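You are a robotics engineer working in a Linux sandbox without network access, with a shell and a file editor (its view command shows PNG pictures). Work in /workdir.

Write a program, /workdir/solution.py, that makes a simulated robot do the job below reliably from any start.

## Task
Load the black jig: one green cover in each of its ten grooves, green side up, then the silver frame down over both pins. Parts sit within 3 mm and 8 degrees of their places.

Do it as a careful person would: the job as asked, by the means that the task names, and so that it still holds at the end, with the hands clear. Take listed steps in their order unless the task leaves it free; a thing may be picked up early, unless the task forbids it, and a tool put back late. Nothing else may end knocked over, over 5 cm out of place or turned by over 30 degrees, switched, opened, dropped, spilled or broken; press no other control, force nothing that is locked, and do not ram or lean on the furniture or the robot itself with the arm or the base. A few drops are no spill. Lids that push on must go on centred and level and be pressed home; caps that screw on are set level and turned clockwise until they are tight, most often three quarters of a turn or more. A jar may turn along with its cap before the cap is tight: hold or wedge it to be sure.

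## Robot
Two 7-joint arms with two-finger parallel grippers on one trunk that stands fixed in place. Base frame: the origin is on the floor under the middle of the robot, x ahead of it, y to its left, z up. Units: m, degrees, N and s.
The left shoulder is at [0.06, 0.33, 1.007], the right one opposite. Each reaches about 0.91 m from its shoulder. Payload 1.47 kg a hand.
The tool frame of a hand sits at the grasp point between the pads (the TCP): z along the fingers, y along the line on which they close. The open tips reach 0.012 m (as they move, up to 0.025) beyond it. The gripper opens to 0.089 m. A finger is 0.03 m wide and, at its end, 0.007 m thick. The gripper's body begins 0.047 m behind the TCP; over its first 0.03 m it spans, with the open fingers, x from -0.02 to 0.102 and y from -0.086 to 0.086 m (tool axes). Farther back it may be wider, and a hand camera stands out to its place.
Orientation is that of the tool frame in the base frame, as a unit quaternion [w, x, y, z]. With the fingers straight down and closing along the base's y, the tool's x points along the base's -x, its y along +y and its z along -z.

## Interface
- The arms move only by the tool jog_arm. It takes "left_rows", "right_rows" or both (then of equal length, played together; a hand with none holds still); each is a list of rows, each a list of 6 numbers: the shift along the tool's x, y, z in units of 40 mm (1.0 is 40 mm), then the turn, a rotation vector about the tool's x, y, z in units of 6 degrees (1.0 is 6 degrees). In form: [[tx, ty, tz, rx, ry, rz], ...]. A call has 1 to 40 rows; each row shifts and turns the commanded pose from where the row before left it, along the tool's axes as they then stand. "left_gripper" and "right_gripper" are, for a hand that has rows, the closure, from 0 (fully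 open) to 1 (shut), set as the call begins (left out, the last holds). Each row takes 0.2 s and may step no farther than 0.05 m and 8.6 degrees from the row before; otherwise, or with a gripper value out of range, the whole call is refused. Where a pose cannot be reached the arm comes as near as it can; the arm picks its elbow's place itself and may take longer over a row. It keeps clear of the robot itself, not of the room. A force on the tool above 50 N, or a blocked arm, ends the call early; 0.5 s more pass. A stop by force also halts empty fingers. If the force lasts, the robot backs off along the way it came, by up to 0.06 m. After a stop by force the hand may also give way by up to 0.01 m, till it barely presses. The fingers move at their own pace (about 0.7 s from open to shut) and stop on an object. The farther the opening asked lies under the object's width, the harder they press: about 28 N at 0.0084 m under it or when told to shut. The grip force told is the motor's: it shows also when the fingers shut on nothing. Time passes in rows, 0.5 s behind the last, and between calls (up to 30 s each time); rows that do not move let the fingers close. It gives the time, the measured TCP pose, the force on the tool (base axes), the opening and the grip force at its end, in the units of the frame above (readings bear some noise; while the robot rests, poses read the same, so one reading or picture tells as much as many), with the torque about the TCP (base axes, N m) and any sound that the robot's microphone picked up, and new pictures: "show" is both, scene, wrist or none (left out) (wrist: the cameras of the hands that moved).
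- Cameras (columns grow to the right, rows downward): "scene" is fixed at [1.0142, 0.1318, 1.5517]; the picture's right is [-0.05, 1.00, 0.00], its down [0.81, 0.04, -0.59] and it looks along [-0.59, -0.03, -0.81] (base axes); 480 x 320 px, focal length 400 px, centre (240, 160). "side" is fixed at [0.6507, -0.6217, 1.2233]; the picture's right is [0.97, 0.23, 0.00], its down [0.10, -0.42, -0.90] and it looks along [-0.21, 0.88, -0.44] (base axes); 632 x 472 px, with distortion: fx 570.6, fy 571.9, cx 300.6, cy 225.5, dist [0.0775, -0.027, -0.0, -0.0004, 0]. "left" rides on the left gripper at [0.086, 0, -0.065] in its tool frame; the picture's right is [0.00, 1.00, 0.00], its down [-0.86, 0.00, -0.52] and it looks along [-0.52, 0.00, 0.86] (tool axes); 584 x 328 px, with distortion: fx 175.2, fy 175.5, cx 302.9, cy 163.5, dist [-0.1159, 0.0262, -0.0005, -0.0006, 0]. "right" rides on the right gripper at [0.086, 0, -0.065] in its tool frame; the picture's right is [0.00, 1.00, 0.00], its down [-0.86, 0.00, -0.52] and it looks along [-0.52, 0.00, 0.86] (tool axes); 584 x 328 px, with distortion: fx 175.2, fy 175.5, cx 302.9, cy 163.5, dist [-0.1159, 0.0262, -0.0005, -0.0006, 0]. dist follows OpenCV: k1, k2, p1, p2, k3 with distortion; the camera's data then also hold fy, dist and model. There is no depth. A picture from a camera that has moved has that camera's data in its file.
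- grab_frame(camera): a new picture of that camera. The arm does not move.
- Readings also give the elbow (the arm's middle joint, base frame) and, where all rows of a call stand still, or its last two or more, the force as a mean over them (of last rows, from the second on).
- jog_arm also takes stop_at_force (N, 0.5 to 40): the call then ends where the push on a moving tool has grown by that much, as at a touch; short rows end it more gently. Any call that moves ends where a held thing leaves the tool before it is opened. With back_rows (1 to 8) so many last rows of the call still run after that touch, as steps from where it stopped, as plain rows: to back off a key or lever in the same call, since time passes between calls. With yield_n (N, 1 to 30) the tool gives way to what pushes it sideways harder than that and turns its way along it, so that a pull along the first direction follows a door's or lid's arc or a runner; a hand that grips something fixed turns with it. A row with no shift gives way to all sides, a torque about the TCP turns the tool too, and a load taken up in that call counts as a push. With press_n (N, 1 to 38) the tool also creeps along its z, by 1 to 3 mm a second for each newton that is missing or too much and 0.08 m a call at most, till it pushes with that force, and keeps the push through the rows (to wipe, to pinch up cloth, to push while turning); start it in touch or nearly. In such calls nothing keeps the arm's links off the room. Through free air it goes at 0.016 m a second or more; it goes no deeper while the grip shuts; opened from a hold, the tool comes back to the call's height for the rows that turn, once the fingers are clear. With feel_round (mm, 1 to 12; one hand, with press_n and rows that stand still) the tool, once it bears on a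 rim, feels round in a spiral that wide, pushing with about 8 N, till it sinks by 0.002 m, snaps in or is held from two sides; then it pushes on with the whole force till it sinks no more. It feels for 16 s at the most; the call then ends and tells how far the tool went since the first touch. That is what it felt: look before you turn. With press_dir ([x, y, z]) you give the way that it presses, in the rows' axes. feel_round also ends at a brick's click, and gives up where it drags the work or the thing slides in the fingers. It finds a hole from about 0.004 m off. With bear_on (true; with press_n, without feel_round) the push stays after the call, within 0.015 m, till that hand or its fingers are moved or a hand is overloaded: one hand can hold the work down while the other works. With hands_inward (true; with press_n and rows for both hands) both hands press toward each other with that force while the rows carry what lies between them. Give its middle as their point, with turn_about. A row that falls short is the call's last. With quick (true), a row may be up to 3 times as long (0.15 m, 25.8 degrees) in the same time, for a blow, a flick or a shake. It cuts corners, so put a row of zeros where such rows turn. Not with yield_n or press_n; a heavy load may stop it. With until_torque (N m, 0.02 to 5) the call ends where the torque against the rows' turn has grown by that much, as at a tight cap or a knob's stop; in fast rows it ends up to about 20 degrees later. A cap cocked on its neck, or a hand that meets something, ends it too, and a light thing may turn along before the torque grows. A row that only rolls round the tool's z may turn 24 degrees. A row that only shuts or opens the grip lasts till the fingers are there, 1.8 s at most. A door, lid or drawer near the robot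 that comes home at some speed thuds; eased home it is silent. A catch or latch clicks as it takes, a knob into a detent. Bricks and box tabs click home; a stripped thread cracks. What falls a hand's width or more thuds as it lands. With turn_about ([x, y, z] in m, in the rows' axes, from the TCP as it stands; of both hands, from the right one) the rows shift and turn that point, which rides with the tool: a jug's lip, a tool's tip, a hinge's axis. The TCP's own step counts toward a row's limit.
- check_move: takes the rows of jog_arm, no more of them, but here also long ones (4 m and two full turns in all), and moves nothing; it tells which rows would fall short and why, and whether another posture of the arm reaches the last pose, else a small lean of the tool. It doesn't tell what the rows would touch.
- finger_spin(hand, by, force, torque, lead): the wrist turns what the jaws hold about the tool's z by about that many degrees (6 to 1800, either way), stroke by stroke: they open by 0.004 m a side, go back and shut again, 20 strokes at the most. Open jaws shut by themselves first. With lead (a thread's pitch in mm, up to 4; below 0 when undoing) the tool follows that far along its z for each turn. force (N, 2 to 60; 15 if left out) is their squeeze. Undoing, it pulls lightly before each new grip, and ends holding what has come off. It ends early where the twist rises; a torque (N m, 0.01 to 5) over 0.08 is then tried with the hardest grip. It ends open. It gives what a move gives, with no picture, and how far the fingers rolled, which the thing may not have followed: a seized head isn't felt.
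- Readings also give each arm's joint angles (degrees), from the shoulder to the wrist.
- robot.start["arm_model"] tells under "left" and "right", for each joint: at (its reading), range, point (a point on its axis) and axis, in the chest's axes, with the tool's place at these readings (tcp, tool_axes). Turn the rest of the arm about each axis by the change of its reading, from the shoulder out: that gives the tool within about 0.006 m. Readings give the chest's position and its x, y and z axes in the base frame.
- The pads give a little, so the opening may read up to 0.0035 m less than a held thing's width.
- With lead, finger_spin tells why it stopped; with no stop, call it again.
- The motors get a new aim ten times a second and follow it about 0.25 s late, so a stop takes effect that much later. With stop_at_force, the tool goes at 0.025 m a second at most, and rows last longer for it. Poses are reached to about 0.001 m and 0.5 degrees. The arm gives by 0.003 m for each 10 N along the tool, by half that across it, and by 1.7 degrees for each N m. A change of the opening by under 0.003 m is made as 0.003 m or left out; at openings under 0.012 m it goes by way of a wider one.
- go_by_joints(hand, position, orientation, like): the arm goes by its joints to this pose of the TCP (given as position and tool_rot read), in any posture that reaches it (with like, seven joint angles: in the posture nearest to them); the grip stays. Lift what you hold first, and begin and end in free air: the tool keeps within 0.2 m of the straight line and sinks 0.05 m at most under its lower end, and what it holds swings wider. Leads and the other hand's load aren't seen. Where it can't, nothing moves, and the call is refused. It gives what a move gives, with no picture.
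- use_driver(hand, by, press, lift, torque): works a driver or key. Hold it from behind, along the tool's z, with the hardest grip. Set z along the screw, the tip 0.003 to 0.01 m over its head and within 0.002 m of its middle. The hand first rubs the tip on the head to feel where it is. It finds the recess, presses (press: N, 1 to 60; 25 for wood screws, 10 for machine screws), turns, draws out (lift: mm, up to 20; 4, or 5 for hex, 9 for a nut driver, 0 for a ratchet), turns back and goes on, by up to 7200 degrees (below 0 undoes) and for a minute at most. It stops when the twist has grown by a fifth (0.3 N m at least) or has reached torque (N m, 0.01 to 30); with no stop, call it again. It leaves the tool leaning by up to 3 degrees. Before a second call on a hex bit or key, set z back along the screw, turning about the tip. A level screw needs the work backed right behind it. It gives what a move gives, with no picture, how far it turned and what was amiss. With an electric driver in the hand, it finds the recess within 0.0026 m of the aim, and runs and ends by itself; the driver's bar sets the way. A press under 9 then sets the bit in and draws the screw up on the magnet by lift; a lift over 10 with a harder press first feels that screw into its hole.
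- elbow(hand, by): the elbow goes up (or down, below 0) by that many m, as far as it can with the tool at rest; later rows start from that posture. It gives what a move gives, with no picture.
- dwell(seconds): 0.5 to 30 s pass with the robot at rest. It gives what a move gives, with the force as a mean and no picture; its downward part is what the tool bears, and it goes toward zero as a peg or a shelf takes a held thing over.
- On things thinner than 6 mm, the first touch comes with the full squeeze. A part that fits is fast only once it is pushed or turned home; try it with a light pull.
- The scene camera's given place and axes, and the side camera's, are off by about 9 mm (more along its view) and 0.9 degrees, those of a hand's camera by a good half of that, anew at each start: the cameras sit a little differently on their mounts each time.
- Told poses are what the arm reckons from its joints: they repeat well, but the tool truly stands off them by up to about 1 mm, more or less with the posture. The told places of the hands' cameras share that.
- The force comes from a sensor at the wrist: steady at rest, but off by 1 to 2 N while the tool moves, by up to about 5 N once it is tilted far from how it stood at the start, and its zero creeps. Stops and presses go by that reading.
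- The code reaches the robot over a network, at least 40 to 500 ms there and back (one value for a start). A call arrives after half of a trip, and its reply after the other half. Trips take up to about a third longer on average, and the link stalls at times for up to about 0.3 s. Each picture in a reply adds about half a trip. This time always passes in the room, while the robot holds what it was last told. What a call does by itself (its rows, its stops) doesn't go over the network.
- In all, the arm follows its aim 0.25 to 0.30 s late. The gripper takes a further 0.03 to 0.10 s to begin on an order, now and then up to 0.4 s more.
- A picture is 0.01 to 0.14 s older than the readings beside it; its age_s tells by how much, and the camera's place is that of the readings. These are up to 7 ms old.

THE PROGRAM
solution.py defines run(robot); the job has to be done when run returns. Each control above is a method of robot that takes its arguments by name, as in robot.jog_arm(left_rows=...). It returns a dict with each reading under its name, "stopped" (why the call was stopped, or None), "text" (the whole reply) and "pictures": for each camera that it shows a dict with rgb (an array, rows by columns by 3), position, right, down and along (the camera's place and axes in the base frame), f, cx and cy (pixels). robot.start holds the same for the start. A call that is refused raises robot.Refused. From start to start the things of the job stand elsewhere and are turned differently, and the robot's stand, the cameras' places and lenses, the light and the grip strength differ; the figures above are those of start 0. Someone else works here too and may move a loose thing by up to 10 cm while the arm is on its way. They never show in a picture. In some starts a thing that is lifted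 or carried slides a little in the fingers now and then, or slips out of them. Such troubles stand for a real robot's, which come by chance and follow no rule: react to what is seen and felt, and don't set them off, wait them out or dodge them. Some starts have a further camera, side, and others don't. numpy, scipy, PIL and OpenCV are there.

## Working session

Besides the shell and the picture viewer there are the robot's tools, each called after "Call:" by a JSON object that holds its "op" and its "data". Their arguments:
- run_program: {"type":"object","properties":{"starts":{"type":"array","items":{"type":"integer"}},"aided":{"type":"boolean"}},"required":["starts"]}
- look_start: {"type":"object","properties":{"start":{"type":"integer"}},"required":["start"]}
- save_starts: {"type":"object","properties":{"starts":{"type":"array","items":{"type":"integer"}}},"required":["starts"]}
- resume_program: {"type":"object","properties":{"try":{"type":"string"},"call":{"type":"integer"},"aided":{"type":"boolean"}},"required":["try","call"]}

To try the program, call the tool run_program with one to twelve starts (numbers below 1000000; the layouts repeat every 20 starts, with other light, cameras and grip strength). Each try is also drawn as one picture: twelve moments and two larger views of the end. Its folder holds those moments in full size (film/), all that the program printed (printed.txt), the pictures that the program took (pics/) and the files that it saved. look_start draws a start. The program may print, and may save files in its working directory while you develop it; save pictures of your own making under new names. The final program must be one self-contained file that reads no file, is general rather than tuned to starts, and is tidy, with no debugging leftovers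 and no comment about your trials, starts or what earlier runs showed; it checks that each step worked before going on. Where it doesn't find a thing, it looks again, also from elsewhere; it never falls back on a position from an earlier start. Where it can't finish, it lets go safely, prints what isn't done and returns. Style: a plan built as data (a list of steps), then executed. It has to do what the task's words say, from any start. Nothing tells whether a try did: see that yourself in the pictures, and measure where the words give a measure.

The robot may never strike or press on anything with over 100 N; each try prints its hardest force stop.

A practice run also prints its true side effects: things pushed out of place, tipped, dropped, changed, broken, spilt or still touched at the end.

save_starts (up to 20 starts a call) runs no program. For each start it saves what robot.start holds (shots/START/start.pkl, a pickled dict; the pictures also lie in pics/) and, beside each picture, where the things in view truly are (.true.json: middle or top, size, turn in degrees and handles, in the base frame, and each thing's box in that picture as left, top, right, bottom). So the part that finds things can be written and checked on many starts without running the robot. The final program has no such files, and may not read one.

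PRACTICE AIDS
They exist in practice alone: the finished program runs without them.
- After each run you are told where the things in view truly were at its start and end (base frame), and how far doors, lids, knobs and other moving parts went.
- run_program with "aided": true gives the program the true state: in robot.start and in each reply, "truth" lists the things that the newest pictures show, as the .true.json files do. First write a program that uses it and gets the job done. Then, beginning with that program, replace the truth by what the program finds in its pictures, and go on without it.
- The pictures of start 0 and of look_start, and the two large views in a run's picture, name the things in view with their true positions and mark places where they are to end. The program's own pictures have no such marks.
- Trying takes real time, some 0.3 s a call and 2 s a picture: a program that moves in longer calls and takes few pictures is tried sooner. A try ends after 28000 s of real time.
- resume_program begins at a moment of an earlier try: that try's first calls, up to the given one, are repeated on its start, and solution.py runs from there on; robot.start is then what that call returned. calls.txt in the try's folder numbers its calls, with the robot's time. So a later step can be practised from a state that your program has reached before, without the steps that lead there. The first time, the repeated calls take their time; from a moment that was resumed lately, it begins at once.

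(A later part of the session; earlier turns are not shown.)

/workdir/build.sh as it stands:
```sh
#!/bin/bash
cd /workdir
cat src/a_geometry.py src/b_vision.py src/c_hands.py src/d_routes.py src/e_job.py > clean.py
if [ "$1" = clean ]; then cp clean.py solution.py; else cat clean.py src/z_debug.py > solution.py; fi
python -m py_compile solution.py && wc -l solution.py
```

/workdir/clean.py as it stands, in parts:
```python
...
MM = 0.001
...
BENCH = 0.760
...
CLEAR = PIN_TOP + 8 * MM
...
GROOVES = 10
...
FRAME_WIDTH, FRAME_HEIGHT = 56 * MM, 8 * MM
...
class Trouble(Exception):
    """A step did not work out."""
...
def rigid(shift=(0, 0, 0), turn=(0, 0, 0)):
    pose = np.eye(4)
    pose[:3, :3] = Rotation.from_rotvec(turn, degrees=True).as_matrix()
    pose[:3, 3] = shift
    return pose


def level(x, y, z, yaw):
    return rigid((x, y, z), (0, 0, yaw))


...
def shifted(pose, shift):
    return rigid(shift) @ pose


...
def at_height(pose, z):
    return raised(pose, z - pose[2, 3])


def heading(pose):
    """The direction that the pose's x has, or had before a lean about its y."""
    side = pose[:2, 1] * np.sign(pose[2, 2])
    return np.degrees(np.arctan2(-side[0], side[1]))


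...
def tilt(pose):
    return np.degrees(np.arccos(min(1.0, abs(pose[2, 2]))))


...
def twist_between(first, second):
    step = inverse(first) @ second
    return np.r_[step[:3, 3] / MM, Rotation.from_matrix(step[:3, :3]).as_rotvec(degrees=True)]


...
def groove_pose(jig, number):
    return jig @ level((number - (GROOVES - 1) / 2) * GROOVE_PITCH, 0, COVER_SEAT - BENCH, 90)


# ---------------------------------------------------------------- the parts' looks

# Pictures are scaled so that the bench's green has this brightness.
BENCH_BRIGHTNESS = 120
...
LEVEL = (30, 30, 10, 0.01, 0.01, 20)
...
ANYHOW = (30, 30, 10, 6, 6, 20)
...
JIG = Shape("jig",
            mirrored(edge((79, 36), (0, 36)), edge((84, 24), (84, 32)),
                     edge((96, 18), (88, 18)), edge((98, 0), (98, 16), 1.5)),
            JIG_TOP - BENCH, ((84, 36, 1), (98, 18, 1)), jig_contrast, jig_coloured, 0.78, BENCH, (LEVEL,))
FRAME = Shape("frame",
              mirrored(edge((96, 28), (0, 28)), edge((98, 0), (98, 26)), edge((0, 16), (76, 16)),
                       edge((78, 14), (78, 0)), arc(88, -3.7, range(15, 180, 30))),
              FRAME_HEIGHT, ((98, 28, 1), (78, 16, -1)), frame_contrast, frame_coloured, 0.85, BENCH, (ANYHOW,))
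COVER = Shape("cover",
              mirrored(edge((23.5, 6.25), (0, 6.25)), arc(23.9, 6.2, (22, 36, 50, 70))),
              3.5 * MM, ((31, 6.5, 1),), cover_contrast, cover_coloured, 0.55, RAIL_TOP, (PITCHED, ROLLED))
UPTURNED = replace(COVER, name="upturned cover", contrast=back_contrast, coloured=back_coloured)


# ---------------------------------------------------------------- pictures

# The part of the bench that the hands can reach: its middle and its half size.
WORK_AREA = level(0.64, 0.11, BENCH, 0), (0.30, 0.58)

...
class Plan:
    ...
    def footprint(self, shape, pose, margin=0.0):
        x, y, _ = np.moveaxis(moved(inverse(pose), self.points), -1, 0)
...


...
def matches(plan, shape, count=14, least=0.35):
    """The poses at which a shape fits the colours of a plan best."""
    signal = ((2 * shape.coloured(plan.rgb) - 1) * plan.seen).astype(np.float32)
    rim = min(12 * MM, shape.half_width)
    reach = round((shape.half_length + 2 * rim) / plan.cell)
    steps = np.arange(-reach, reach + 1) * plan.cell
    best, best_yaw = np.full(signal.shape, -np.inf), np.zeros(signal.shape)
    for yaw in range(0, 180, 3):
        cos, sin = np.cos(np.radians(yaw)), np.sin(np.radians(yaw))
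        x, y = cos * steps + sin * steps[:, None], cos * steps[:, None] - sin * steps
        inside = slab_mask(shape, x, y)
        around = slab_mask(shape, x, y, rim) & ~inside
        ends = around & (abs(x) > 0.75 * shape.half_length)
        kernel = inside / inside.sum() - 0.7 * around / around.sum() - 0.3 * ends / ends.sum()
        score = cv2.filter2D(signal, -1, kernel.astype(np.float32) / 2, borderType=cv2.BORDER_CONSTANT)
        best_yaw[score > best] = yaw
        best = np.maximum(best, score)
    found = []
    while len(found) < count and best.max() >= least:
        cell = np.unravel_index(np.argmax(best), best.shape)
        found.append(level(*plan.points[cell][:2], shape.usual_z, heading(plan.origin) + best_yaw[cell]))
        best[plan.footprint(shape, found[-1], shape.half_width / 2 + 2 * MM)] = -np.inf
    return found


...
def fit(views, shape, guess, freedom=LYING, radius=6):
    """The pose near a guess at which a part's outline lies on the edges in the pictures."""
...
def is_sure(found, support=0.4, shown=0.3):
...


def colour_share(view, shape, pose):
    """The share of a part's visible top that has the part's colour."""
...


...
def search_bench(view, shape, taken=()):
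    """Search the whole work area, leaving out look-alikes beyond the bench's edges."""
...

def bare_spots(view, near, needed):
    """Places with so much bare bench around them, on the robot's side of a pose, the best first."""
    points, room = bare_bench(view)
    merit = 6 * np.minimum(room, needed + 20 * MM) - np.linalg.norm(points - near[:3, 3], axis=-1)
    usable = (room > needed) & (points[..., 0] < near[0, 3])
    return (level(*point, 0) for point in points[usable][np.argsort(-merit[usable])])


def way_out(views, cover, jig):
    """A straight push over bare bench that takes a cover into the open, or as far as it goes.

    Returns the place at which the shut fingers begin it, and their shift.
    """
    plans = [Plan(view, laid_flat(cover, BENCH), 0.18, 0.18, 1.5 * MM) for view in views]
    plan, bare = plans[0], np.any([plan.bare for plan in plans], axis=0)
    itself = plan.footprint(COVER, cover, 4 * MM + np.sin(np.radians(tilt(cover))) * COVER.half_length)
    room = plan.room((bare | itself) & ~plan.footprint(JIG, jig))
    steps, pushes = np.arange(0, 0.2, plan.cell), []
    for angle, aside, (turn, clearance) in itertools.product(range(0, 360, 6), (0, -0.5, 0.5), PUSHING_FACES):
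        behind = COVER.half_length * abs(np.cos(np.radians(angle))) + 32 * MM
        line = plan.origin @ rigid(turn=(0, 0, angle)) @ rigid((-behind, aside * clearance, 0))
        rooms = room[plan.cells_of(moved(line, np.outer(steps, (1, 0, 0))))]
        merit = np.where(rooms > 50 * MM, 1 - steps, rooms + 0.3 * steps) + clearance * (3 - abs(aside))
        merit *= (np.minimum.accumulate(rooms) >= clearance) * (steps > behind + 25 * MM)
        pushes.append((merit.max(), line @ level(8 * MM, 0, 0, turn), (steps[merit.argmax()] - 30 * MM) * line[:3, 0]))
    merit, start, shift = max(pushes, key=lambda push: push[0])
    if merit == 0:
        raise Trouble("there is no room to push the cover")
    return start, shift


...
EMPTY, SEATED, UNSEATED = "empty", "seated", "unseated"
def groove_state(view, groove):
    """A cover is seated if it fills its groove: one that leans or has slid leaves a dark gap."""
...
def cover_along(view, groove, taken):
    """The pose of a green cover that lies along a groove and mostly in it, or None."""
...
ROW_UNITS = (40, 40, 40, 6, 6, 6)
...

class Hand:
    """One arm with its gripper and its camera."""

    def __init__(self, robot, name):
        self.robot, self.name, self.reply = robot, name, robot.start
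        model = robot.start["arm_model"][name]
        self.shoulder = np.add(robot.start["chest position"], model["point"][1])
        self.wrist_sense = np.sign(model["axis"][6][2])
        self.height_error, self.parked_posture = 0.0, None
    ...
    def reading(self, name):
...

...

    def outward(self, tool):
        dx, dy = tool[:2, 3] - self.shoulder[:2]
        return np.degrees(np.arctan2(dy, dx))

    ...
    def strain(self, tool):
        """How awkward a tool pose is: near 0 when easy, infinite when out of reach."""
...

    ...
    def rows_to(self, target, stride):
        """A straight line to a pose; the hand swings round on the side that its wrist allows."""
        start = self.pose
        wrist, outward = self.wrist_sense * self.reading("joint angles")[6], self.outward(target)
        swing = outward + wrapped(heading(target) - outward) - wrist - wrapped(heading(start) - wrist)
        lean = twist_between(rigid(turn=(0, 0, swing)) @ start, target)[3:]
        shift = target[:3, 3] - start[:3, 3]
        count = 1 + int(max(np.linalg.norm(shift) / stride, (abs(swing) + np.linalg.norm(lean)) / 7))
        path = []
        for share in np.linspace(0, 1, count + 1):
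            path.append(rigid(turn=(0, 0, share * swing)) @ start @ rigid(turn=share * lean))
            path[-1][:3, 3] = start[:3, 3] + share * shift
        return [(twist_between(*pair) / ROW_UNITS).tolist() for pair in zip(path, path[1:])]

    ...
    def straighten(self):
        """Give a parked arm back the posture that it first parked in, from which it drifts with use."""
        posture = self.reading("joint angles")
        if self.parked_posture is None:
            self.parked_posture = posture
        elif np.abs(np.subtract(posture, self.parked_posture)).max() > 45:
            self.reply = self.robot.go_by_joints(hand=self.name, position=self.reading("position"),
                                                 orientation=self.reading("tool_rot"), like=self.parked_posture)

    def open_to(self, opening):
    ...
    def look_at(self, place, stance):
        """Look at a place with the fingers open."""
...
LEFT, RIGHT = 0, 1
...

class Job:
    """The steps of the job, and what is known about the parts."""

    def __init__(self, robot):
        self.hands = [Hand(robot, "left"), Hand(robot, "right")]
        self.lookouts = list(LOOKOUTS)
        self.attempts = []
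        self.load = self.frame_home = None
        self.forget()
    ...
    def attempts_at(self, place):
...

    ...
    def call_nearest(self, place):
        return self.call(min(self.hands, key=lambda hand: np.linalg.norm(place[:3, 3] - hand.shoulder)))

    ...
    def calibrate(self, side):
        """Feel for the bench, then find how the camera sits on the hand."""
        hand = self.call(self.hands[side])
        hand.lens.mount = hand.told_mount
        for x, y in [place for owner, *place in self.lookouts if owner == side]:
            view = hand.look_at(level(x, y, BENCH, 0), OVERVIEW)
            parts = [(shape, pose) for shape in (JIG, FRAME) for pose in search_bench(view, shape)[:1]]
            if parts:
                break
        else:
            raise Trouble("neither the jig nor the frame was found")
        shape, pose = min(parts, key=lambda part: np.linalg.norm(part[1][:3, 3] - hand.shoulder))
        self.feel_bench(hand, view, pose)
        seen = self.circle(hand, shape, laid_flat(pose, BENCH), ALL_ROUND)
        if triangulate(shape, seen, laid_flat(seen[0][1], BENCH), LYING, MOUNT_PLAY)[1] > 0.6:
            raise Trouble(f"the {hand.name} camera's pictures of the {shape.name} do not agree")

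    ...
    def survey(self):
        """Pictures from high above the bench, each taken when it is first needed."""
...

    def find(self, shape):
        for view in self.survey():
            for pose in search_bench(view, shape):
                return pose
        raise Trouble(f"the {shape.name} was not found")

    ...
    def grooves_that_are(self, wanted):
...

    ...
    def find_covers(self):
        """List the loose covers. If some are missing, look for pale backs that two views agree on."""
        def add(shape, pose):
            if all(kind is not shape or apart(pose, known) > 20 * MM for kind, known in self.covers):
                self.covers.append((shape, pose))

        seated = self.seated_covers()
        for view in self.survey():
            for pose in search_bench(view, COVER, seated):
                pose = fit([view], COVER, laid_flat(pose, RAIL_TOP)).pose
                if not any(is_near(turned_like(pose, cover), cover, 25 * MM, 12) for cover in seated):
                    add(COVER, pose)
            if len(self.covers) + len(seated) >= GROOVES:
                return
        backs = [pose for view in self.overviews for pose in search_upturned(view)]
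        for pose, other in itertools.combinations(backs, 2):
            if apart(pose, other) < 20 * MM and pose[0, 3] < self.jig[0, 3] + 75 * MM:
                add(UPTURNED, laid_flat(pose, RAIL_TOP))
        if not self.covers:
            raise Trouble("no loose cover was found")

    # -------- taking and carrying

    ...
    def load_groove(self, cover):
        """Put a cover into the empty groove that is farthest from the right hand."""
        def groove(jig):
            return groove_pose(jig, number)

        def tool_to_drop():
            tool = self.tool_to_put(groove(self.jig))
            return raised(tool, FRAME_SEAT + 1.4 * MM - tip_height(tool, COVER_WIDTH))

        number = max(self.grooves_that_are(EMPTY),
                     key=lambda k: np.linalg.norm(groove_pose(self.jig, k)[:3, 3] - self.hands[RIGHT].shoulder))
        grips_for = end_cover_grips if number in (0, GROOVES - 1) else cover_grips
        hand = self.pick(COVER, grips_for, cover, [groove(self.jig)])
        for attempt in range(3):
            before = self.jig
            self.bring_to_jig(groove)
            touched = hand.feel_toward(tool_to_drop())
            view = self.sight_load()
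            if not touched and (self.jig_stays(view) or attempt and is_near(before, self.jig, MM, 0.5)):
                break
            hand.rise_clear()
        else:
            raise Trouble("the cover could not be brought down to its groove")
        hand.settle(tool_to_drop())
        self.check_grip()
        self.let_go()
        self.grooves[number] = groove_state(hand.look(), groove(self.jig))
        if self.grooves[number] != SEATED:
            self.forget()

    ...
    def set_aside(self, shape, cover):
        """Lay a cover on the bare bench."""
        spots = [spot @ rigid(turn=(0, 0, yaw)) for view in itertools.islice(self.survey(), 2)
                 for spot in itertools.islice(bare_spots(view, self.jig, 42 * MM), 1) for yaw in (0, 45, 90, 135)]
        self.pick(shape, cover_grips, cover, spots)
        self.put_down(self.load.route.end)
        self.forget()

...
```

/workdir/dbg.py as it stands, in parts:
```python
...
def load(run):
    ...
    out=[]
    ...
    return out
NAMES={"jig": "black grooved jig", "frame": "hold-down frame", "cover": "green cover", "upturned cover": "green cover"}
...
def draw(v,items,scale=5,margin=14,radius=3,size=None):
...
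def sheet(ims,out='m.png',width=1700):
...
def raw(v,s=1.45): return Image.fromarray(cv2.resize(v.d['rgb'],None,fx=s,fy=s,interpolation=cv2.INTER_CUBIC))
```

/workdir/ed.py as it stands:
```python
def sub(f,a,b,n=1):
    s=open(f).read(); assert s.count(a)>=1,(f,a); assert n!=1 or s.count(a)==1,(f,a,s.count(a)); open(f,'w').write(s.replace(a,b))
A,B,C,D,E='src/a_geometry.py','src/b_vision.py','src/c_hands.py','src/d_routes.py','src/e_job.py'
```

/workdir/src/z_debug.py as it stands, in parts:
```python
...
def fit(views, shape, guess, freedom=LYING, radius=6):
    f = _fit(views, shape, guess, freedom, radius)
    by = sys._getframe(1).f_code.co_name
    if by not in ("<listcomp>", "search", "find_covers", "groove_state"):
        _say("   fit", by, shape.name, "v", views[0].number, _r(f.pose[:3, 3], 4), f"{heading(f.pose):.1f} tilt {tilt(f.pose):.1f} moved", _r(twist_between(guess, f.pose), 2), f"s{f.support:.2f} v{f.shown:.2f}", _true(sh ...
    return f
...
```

```bash
cd /workdir && cat > t12.py <<'E'
from dbg import *
V=load('022')
v=V[97]
ps=search_bench(v,JIG)
print([(np.round(p[:3,3],3),heading(p)) for p in ps])
for p in ps:
    f=fit([v],JIG,p,LEVEL); print(f.support,f.shown,colour_share(v,JIG,f.pose))
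sheet([raw(V[97]),raw(V[98]),draw(v,[(JIG,ps[0])])])
E
python t12.py
```

```text
[(array([0.81 , 0.141, 0.759]), np.float64(90.16937855208299))]
0.6491228070175439 0.5 0.8157014718785224
```

View /workdir/m.png

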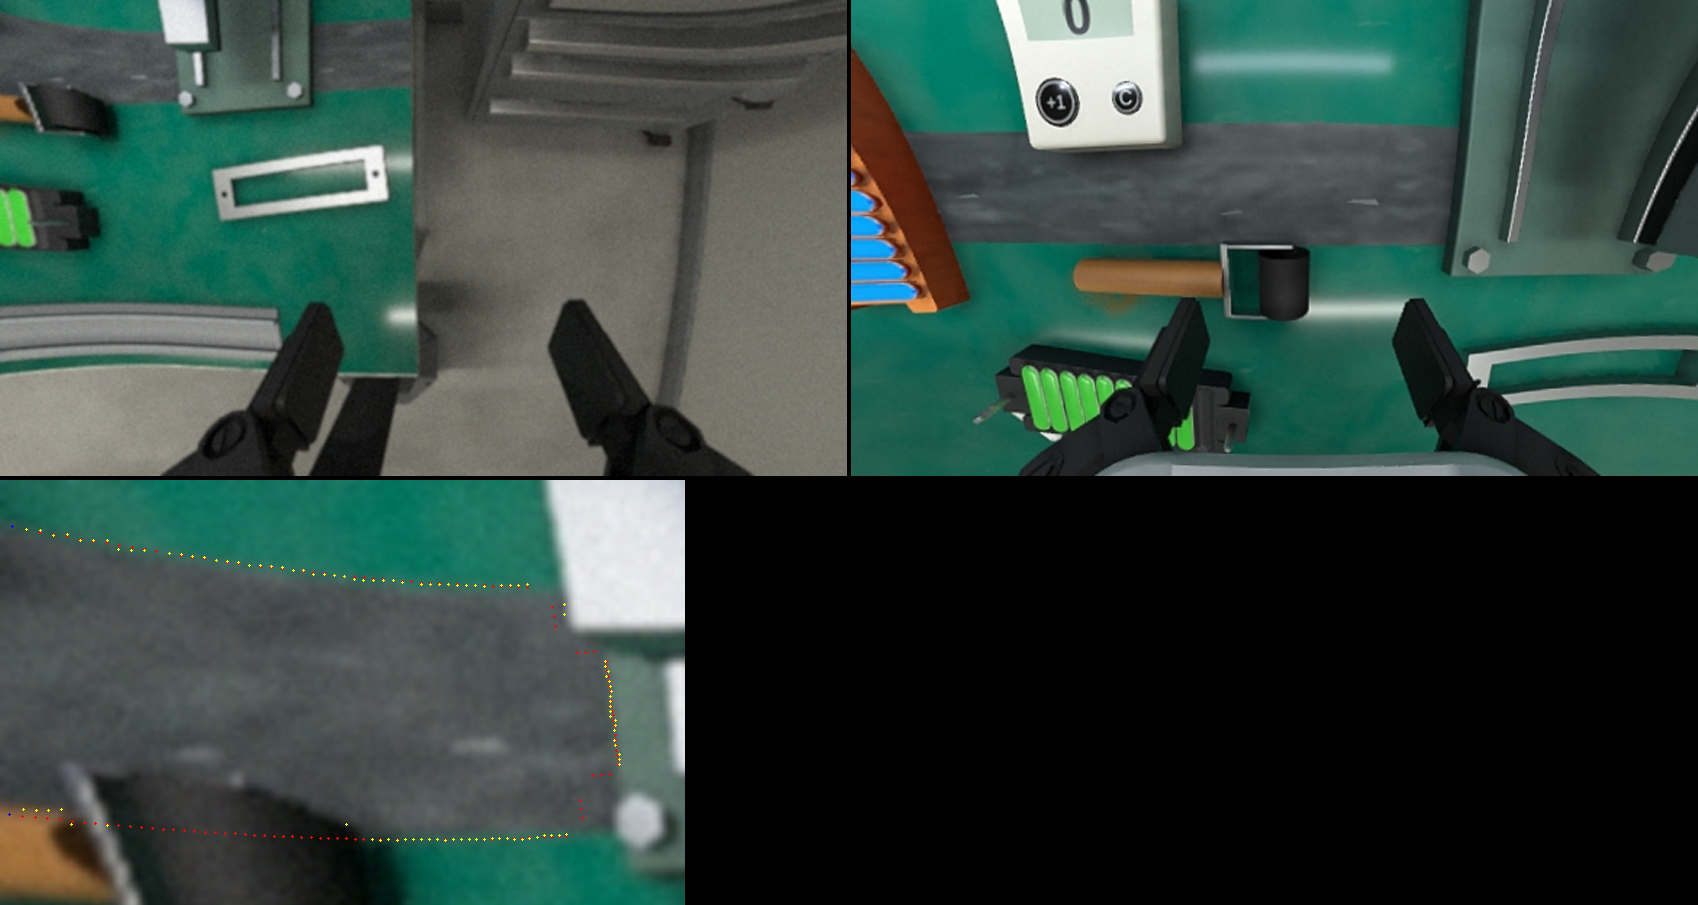

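```bash
cd /workdir && cat > t13.py <<'E'
from dbg import *
import random
out=[]
for run in sorted(glob.glob('runs/0[12]*')):
    try: V=load(run)
    except Exception as e: continue
    tr={}
    S=[]
    for i,v in enumerate(V):
        for t in v.d['truth'] or []:
            tr[t['name']]=t
        if v.tool[2,3]>0.93 and 'black grooved jig' in tr and i>16: S.append((i,v,dict(tr)))
    seen=set();n=0
    for i,v,tr in S:
        key=(tuple(np.round(v.tool[:2,3],1)),round(tr['black grooved jig']['centre'][1],1))
        if key in seen: continue
        seen.add(key)
        for shape in (JIG,FRAME):
            t=tr.get(NAMES[shape.name])
            for p in search_bench(v,shape):
                f=fit([v],shape,p,shape.freedoms[0],3)
                d=np.linalg.norm(p[:2,3]-t['centre'][:2]) if t else -1
                out.append((run,i,shape.name,d,f.support,f.shown,colour_share(v,shape,p),p[:3,3]))
pickle.dump(out,open('/tmp/t13.pkl','wb'))
E
time timeout 570 python t13.py; python - <<'E'
import pickle,numpy as np
o=pickle.load(open('/tmp/t13.pkl','rb'))
for n in ('jig','frame'):
    T=np.array([r[4:7] for r in o if r[2]==n and 0<=r[3]<0.02]); print(n,len(T)); print(np.percentile(T,[0,2,5,10,25,50],axis=0).round(2))
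    for r in o:
        if r[2]==n and not 0<=r[3]<0.02: print('  false',r[0],r[1],np.round(r[3:7],2),r[7].round(3))
E
```

```text
real	9m30.064s
user	9m27.843s
sys	0m3.492s
Traceback (most recent call last):
  File "<stdin>", line 2, in <module>
FileNotFoundError: [Errno 2] No such file or directory: '/tmp/t13.pkl'
```

```bash
cd /workdir && cat > t13.py <<'E'
from dbg import *
for run in sorted(glob.glob('runs/0[12]*'))[::-1]:
    try: V=load(run)
    except Exception as e: continue
    tr={}
    S=[]
    for i,v in enumerate(V):
        for t in v.d['truth'] or []:
            tr[t['name']]=t
        if v.tool[2,3]>0.93 and 'black grooved jig' in tr and i>16: S.append((i,v,dict(tr)))
    seen=set();n=0
    for i,v,tr in S:
        key=(tuple(np.round(v.tool[:2,3]*12)),v.d['hand'])
        if key in seen: continue
        seen.add(key)
        for shape in (JIG,FRAME):
            t=tr.get(NAMES[shape.name])
            for p in search_bench(v,shape):
                f=fit([v],shape,p,shape.freedoms[0],3)
                d=np.linalg.norm(p[:2,3]-t['centre'][:2]) if t else -1
                print(run,i,shape.name,*np.round([d,f.support,f.shown,colour_share(v,shape,p),*p[:3,3]],3),flush=True)
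E
OMP_NUM_THREADS=1 timeout 560 python t13.py > /tmp/t13.txt; cat > t14.py <<'E'
import numpy as np
o=[l.split() for l in open('/tmp/t13.txt')]
o=[r[:3]+list(map(float,r[3:])) for r in o]
print(len(o),o[-1][0])
for n in ('jig','frame'):
    T=np.array([r[4:7] for r in o if r[2]==n and 0<=r[3]<0.02]); print(n,len(T)); print(np.percentile(T,[0,2,5,10,25,50],axis=0).round(2))
    for r in o:
        if r[2]==n and not 0<=r[3]<0.02: print('  false',r)
E
python t14.py
```

```text
1121 runs/016_start34
jig 113
[[0.54 0.5  0.81]
 [0.56 0.65 0.85]
 [0.64 0.98 0.85]
 [0.68 1.   0.89]
 [0.77 1.   0.93]
 [0.82 1.   0.96]]
  false ['runs/022_start39', '18', 'jig', 0.02, 0.714, 0.625, 0.904, 0.651, 0.256, 0.766]
  false ['runs/022_start39', '22', 'jig', 0.208, 0.536, 0.5, 0.82, 0.809, 0.141, 0.758]
  false ['runs/020_start39', '26', 'jig', 0.206, 0.647, 0.5, 0.818, 0.808, 0.143, 0.757]
  false ['runs/020_start37', '52', 'jig', 0.023, 0.714, 0.5, 0.902, 0.649, 0.207, 0.763]
  false ['runs/020_start37', '52', 'jig', 0.413, 0.357, 1.0, 0.97, 0.807, -0.152, 0.757]
  false ['runs/018_start42', '60', 'jig', 0.412, 0.421, 1.0, 0.977, 0.809, -0.3, 0.758]
  false ['runs/018_start38', '93', 'jig', 0.029, 0.66, 0.946, 0.83, 0.741, 0.103, 0.775]
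  false ['runs/018_start37', '93', 'jig', 0.412, 0.393, 1.0, 0.973, 0.809, -0.151, 0.756]
  false ['runs/017_start35', '39', 'jig', 0.213, 0.429, 1.0, 0.86, 0.757, 0.043, 0.755]
  false ['runs/017_start35', '63', 'jig', 0.214, 0.446, 1.0, 0.821, 0.757, 0.043, 0.755]
frame 984
[[0.44 0.5  0.94]
 [0.59 0.5  0.98]
 [0.65 0.5  0.99]
 [0.68 0.5  0.99]
 [0.74 0.92 0.99]
 [0.79 1.   0.99]]
  false ['runs/020_start37', '57', 'frame', 0.347, 0.325, 1.0, 0.907, 0.514, 0.281, 0.796]
  false ['runs/020_start37', '57', 'frame', 0.347, 0.325, 1.0, 0.907, 0.514, 0.281, 0.796]
  false ['runs/020_start37', '57', 'frame', 0.347, 0.325, 1.0, 0.907, 0.514, 0.281, 0.796]
  false ['runs/020_start37', '57', 'frame', 0.347, 0.325, 1.0, 0.907, 0.514, 0.281, 0.796]
  false ['runs/020_start37', '57', 'frame', 0.347, 0.325, 1.0, 0.907, 0.514, 0.281, 0.796]
  false ['runs/020_start37', '57', 'frame', 0.347, 0.325, 1.0, 0.907, 0.514, 0.281, 0.796]
  false ['runs/020_start37', '57', 'frame', 0.347, 0.325, 1.0, 0.907, 0.514, 0.281, 0.796]
  false ['runs/020_start37', '57', 'frame', 0.347, 0.325, 1.0, 0.907, 0.514, 0.281, 0.796]
  false ['runs/020_start37', '57', 'frame', 0.347, 0.325, 1.0, 0.907, 0.514, 0.281, 0.796]
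  false ['runs/020_start37', '57', 'frame', 0.347, 0.325, 1.0, 0.907, 0.514, 0.281, 0.796]
  false ['runs/020_start37', '57', 'frame', 0.347, 0.325, 1.0, 0.907, 0.514, 0.281, 0.796]
  false ['runs/020_start37', '57', 'frame', 0.347, 0.325, 1.0, 0.907, 0.514, 0.281, 0.796]
  false ['runs/020_start37', '57', 'frame', 0.347, 0.325, 1.0, 0.907, 0.514, 0.281, 0.796]
  false ['runs/020_start37', '57', 'frame', 0.347, 0.325, 1.0, 0.907, 0.514, 0.281, 0.796]
```

```bash
cd /workdir && cp -r src src_v3 && python - <<'E'
from ed import *
sub(B,"shape.half_width / 2 + 2 * MM)] = -np.inf","0.6 * shape.half_width + 1.5 * MM)] = -np.inf")
sub(B,'''def bare_spots(view, near, needed):''','''def search_whole(view, shape):
    """Only those parts on the bench whose outline is plain at both ends; a dark strip has but sides."""
    return [pose for pose in search_bench(view, shape)
            if is_sure(fit([view], shape, pose, radius=3), 0.55, 0.7)]


def bare_spots(view, near, needed):''')
sub(E,"for pose in search_bench(view, shape)[:1]]","for pose in search_whole(view, shape)[:1]]")
sub(E,'''        for view in self.survey():
            for pose in search_bench(view, shape):
                return pose
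        raise Trouble(f"the {shape.name} was not found")''','''        """Where a part lies: by a view that shows it whole, if there is any."""
        for finder in (search_whole, search_bench):
            for view in self.survey():
                for pose in finder(view, shape):
                    return pose
        raise Trouble(f"the {shape.name} was not found")''')
sub('src/z_debug.py','("<listcomp>", "search",','("<listcomp>", "search_whole", "search",')
E
./build.sh; awk 'length>110 {print FILENAME": "FNR": "length}' src/[a-e]_*.py | wc -l; awk 'length>100' src/[a-e]_*.py | wc -l;  awk 'length>110 {print FILENAME":"FNR": "$0}' src/[a-e]_*.py
python - <<'E'
import ast,re,collections
s=open('/workdir/clean.py').read()
t=ast.parse(s)
names=set()
for n in ast.walk(t):
    if isinstance(n,(ast.FunctionDef,ast.ClassDef)): names.add(n.name)
    if isinstance(n,ast.Name) and isinstance(n.ctx,ast.Store): names.add(n.id)
    if isinstance(n,ast.Attribute) and isinstance(n.ctx,ast.Store): names.add(n.attr)
    if isinstance(n,ast.alias): names.add(n.asname or n.name)
c=collections.Counter(re.findall(r'[A-Za-z_][A-Za-z_0-9]*',s))
print([n for n in names if c[n]<2])
E
cat > t15.py <<'E'
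from dbg import *
for run in sorted(glob.glob('runs/01[06-9]*')):
    try: V=load(run)
    except Exception as e: continue
    res=[]
    for h in ('right','left'):
        v=[v for v in V if v.d['hand']==h][0]
        res.append([(s.name,len(search_bench(v,s)),len(search_whole(v,s))) for s in (JIG,FRAME)])
    print(run,res,flush=True)
E
OMP_NUM_THREADS=1 timeout 500 python t15.py
```

```text
1517 solution.py
12
60
src/b_vision.py:111:               FRAME_HEIGHT, ((98, 28, 1), (78, 16, -1)), frame_contrast, frame_coloured, 0.85, BENCH, (ANYHOW,))
src/b_vision.py:419:         pushes.append((merit.max(), line @ level(8 * MM, 0, 0, turn), (steps[merit.argmax()] - 30 * MM) * line[:3, 0]))
src/c_hands.py:115:             rows += [(twist_between(self.pose, shifted(self.pose, shift / count)) / ROW_UNITS).tolist()] * count
src/c_hands.py:132:                                                  orientation=self.reading("tool_rot"), like=self.parked_posture)
src/d_routes.py:78:     return at_height(part, max(CLEAR, part[2, 3] + 15 * MM) + shape.half_length * np.sin(np.radians(tilt(part))))
src/e_job.py:127:         views = [hand.look_at(near, stance._replace(yaw=stance.yaw + hand.outward(near))) for stance in stances]
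src/e_job.py:178:         self.grooves = {number: groove_state(view, groove_pose(self.jig, number)) for number in range(GROOVES)}
src/e_job.py:330:         self.covers.sort(key=lambda known: (self.attempts_at(known[1]), known[0] is UPTURNED, -known[1][1, 3]))
src/e_job.py:351:                      key=lambda k: np.linalg.norm(groove_pose(self.jig, k)[:3, 3] - self.hands[RIGHT].shoulder))
src/e_job.py:377:         leaning = [(cover, groove) for groove in grooves if (cover := cover_along(view, groove, seated)) is not None]
src/e_job.py:429:                  for spot in itertools.islice(bare_spots(view, self.jig, 42 * MM), 1) for yaw in (0, 45, 90, 135)]
src/e_job.py:440:         places = list(itertools.islice((place for place in places if hand.strain(place @ grip.tool) < 0.5), 1))
['__post_init__']
runs/010_start20 [[('jig', 1, 1), ('frame', 1, 1)], [('jig', 1, 1), ('frame', 1, 1)]]
runs/010_start23 [[('jig', 1, 1), ('frame', 1, 1)], [('jig', 1, 1), ('frame', 1, 1)]]
runs/010_start24 [[('jig', 1, 1), ('frame', 1, 1)], [('jig', 1, 1), ('frame', 1, 1)]]
runs/010_start25 [[('jig', 1, 1), ('frame', 1, 1)], [('jig', 1, 1), ('frame', 1, 0)]]
runs/010_start26 [[('jig', 1, 1), ('frame', 1, 1)], [('jig', 1, 1), ('frame', 1, 1)]]
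runs/010_start27 [[('jig', 1, 1), ('frame', 1, 1)], [('jig', 1, 1), ('frame', 1, 1)]]
runs/010_start29 [[('jig', 1, 1), ('frame', 1, 1)], [('jig', 1, 1), ('frame', 1, 1)]]
runs/010_start30 [[('jig', 1, 1), ('frame', 1, 1)], [('jig', 1, 0), ('frame', 1, 1)]]
runs/016_start33 [[('jig', 1, 0), ('frame', 1, 1)], [('jig', 1, 1), ('frame', 1, 1)]]
runs/016_start34 [[('jig', 1, 1), ('frame', 1, 1)], [('jig', 1, 1), ('frame', 2, 1)]]
runs/016_start35 [[('jig', 1, 1), ('frame', 2, 1)], [('jig', 1, 1), ('frame', 1, 1)]]
runs/017_start34 [[('jig', 1, 1), ('frame', 1, 1)], [('jig', 1, 1), ('frame', 0, 0)]]
runs/017_start35 [[('jig', 1, 1), ('frame', 2, 1)], [('jig', 1, 1), ('frame', 1, 1)]]
runs/018_start36 [[('jig', 1, 1), ('frame', 1, 1)], [('jig', 1, 1), ('frame', 1, 1)]]
runs/018_start37 [[('jig', 1, 1), ('frame', 1, 1)], [('jig', 1, 1), ('frame', 1, 1)]]
runs/018_start38 [[('jig', 1, 1), ('frame', 1, 1)], [('jig', 1, 1), ('frame', 1, 1)]]
runs/018_start39 [[('jig', 1, 0), ('frame', 1, 1)], [('jig', 1, 1), ('frame', 1, 1)]]
runs/018_start41 [[('jig', 1, 1), ('frame', 1, 1)], [('jig', 1, 1), ('frame', 1, 1)]]
runs/018_start42 [[('jig', 1, 1), ('frame', 1, 1)], [('jig', 1, 1), ('frame', 1, 1)]]
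runs/019_start43 [[('jig', 1, 1), ('frame', 1, 1)], [('jig', 1, 1), ('frame', 1, 1)]]
runs/019_start44 [[('jig', 1, 1), ('frame', 1, 1)], [('jig', 1, 1), ('frame', 1, 0)]]
runs/019_start45 [[('jig', 1, 1), ('frame', 1, 1)], [('jig', 1, 1), ('frame', 1, 1)]]
runs/019_start46 [[('jig', 1, 1), ('frame', 1, 1)], [('jig', 1, 1), ('frame', 1, 1)]]
runs/019_start47 [[('jig', 1, 1), ('frame', 1, 1)], [('jig', 1, 1), ('frame', 1, 1)]]
runs/019_start48 [[('jig', 1, 1), ('frame', 1, 1)], [('jig', 1, 1), ('frame', 1, 1)]]
```

```bash
cd /workdir && python - <<'E'
from ed import *
sub(B,'''              FRAME_HEIGHT, ((98, 28, 1), (78, 16, -1)), frame_contrast, frame_coloured, 0.85, BENCH, (ANYHOW,))''',
'''              FRAME_HEIGHT, ((98, 28, 1), (78, 16, -1)), frame_contrast, frame_coloured, 0.85, BENCH,
              (ANYHOW,))''')
sub(B,'''        pushes.append((merit.max(), line @ level(8 * MM, 0, 0, turn), (steps[merit.argmax()] - 30 * MM) * line[:3, 0]))''',
'''        length = steps[merit.argmax()] - 30 * MM
        pushes.append((merit.max(), line @ level(8 * MM, 0, 0, turn), length * line[:3, 0]))''')
sub(B,'''# ---------------------------------------------------------------- the parts' looks''','''

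# ---------------------------------------------------------------- the parts' looks''')
sub(C,'''            rows += [(twist_between(self.pose, shifted(self.pose, shift / count)) / ROW_UNITS).tolist()] * count''',
'''            rows += [row_between(self.pose, shifted(self.pose, shift / count))] * count''')
sub(C,'''        return [(twist_between(*pair) / ROW_UNITS).tolist() for pair in zip(path, path[1:])]''',
'''        return [row_between(*pair) for pair in zip(path, path[1:])]''')
sub(C,'''class Hand:''','''def row_between(first, second):
    return (twist_between(first, second) / ROW_UNITS).tolist()


class Hand:''')
sub(C,'''            self.reply = self.robot.go_by_joints(hand=self.name, position=self.reading("position"),
                                                 orientation=self.reading("tool_rot"), like=self.parked_posture)''',
'''            self.reply = self.robot.go_by_joints(
                hand=self.name, position=self.reading("position"), orientation=self.reading("tool_rot"),
                like=self.parked_posture)''')
sub(D,'''    return at_height(part, max(CLEAR, part[2, 3] + 15 * MM) + shape.half_length * np.sin(np.radians(tilt(part))))''',
'''    return at_height(part, max(CLEAR, part[2, 3] + 15 * MM) + end_drop(shape, part))''')
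sub(B,'''    itself = plan.footprint(COVER, cover, 4 * MM + np.sin(np.radians(tilt(cover))) * COVER.half_length)''',
'''    itself = plan.footprint(COVER, cover, 4 * MM + end_drop(COVER, cover))''')
sub(B,'''UPTURNED = replace(COVER, name="upturned cover", contrast=back_contrast, coloured=back_coloured)
''','''UPTURNED = replace(COVER, name="upturned cover", contrast=back_contrast, coloured=back_coloured)


def end_drop(shape, pose):
    """How far a tilted part's end may lie under its middle."""
    return shape.half_length * np.sin(np.radians(tilt(pose)))
''')
sub(E,'''        views = [hand.look_at(near, stance._replace(yaw=stance.yaw + hand.outward(near))) for stance in stances]''',
'''        outward = hand.outward(near)
        views = [hand.look_at(near, stance._replace(yaw=stance.yaw + outward)) for stance in stances]''')
sub(E,'''        self.grooves = {number: groove_state(view, groove_pose(self.jig, number)) for number in range(GROOVES)}''',
'''        self.grooves = {number: groove_state(view, groove_pose(self.jig, number))
                        for number in range(GROOVES)}''')
sub(E,'''        if not self.covers:
            self.find_covers()
        self.covers.sort(key=lambda known: (self.attempts_at(known[1]), known[0] is UPTURNED, -known[1][1, 3]))
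''','''        def rank(known):
            kind, pose = known
            return self.attempts_at(pose), kind is UPTURNED, -pose[1, 3]

        if not self.covers:
            self.find_covers()
        self.covers.sort(key=rank)
''')
sub(E,'''        number = max(self.grooves_that_are(EMPTY),
                     key=lambda k: np.linalg.norm(groove_pose(self.jig, k)[:3, 3] - self.hands[RIGHT].shoulder))''',
'''        number = max(self.grooves_that_are(EMPTY),
                     key=lambda empty: self.hands[RIGHT].distance_to(groove_pose(self.jig, empty)))''')
sub(E,"key=lambda hand: np.linalg.norm(place[:3, 3] - hand.shoulder)))","key=lambda hand: hand.distance_to(place)))")
sub(E,"key=lambda part: np.linalg.norm(part[1][:3, 3] - hand.shoulder))","key=lambda part: hand.distance_to(part[1]))")
sub(C,'''    def outward(self, tool):''','''    def distance_to(self, place):
        return np.linalg.norm(place[:3, 3] - self.shoulder)

    def outward(self, tool):''')
sub(E,'''        leaning = [(cover, groove) for groove in grooves if (cover := cover_along(view, groove, seated)) is not None]
        leaning = [(cover, groove) for cover, groove in leaning if self.attempts_at(cover) % 4 < 3]
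''','''        leaning = [(cover_along(view, groove, seated), groove) for groove in grooves]
        leaning = [(cover, groove) for cover, groove in leaning
                   if cover is not None and self.attempts_at(cover) % 4 < 3]
''')
sub(E,'''        spots = [spot @ rigid(turn=(0, 0, yaw)) for view in itertools.islice(self.survey(), 2)
                 for spot in itertools.islice(bare_spots(view, self.jig, 42 * MM), 1) for yaw in (0, 45, 90, 135)]
''','''        spots = [spot @ rigid(turn=(0, 0, yaw)) for view in first(self.survey(), 2)
                 for spot in first(bare_spots(view, self.jig, 42 * MM)) for yaw in (0, 45, 90, 135)]
''')
sub(E,'''        places = list(itertools.islice((place for place in places if hand.strain(place @ grip.tool) < 0.5), 1))''',
'''        places = first(place for place in places if hand.strain(place @ grip.tool) < 0.5)''')
sub(E,'''class Job:''','''def foremost(items, count=1):
    return list(itertools.islice(items, count))


class Job:''')
s=open(E).read().replace("in first(","in foremost(").replace("= first(","= foremost("); open(E,'w').write(s)
s=open(A).read().rstrip('\n')+'\n'; open(A,'w').write(s)
E
./build.sh; awk 'length>110 {print FILENAME":"FNR": "$0}' src/[a-e]_*.py; python - <<'E'
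import re
s=open('/workdir/clean.py').read()
print([m.start() for m in re.finditer(r'\n\n\n\n',s)], re.findall(r'[^\n]*\n\n?# -{20}[^\n]*',s))
E
```

```text
1543 solution.py
[] ['\n\n# ---------------------------------------------------------------- geometry', "\n\n# ---------------------------------------------------------------- the parts' looks", '\n\n# ---------------------------------------------------------------- pictures', '\n\n# ---------------------------------------------------------------- fitting outlines', '\n\n# ---------------------------------------------------------------- the grooves', '\n\n# ---------------------------------------------------------------- the hands', '\n\n# ---------------------------------------------------------------- grips and routes', '\n\n# ---------------------------------------------------------------- the job']
```

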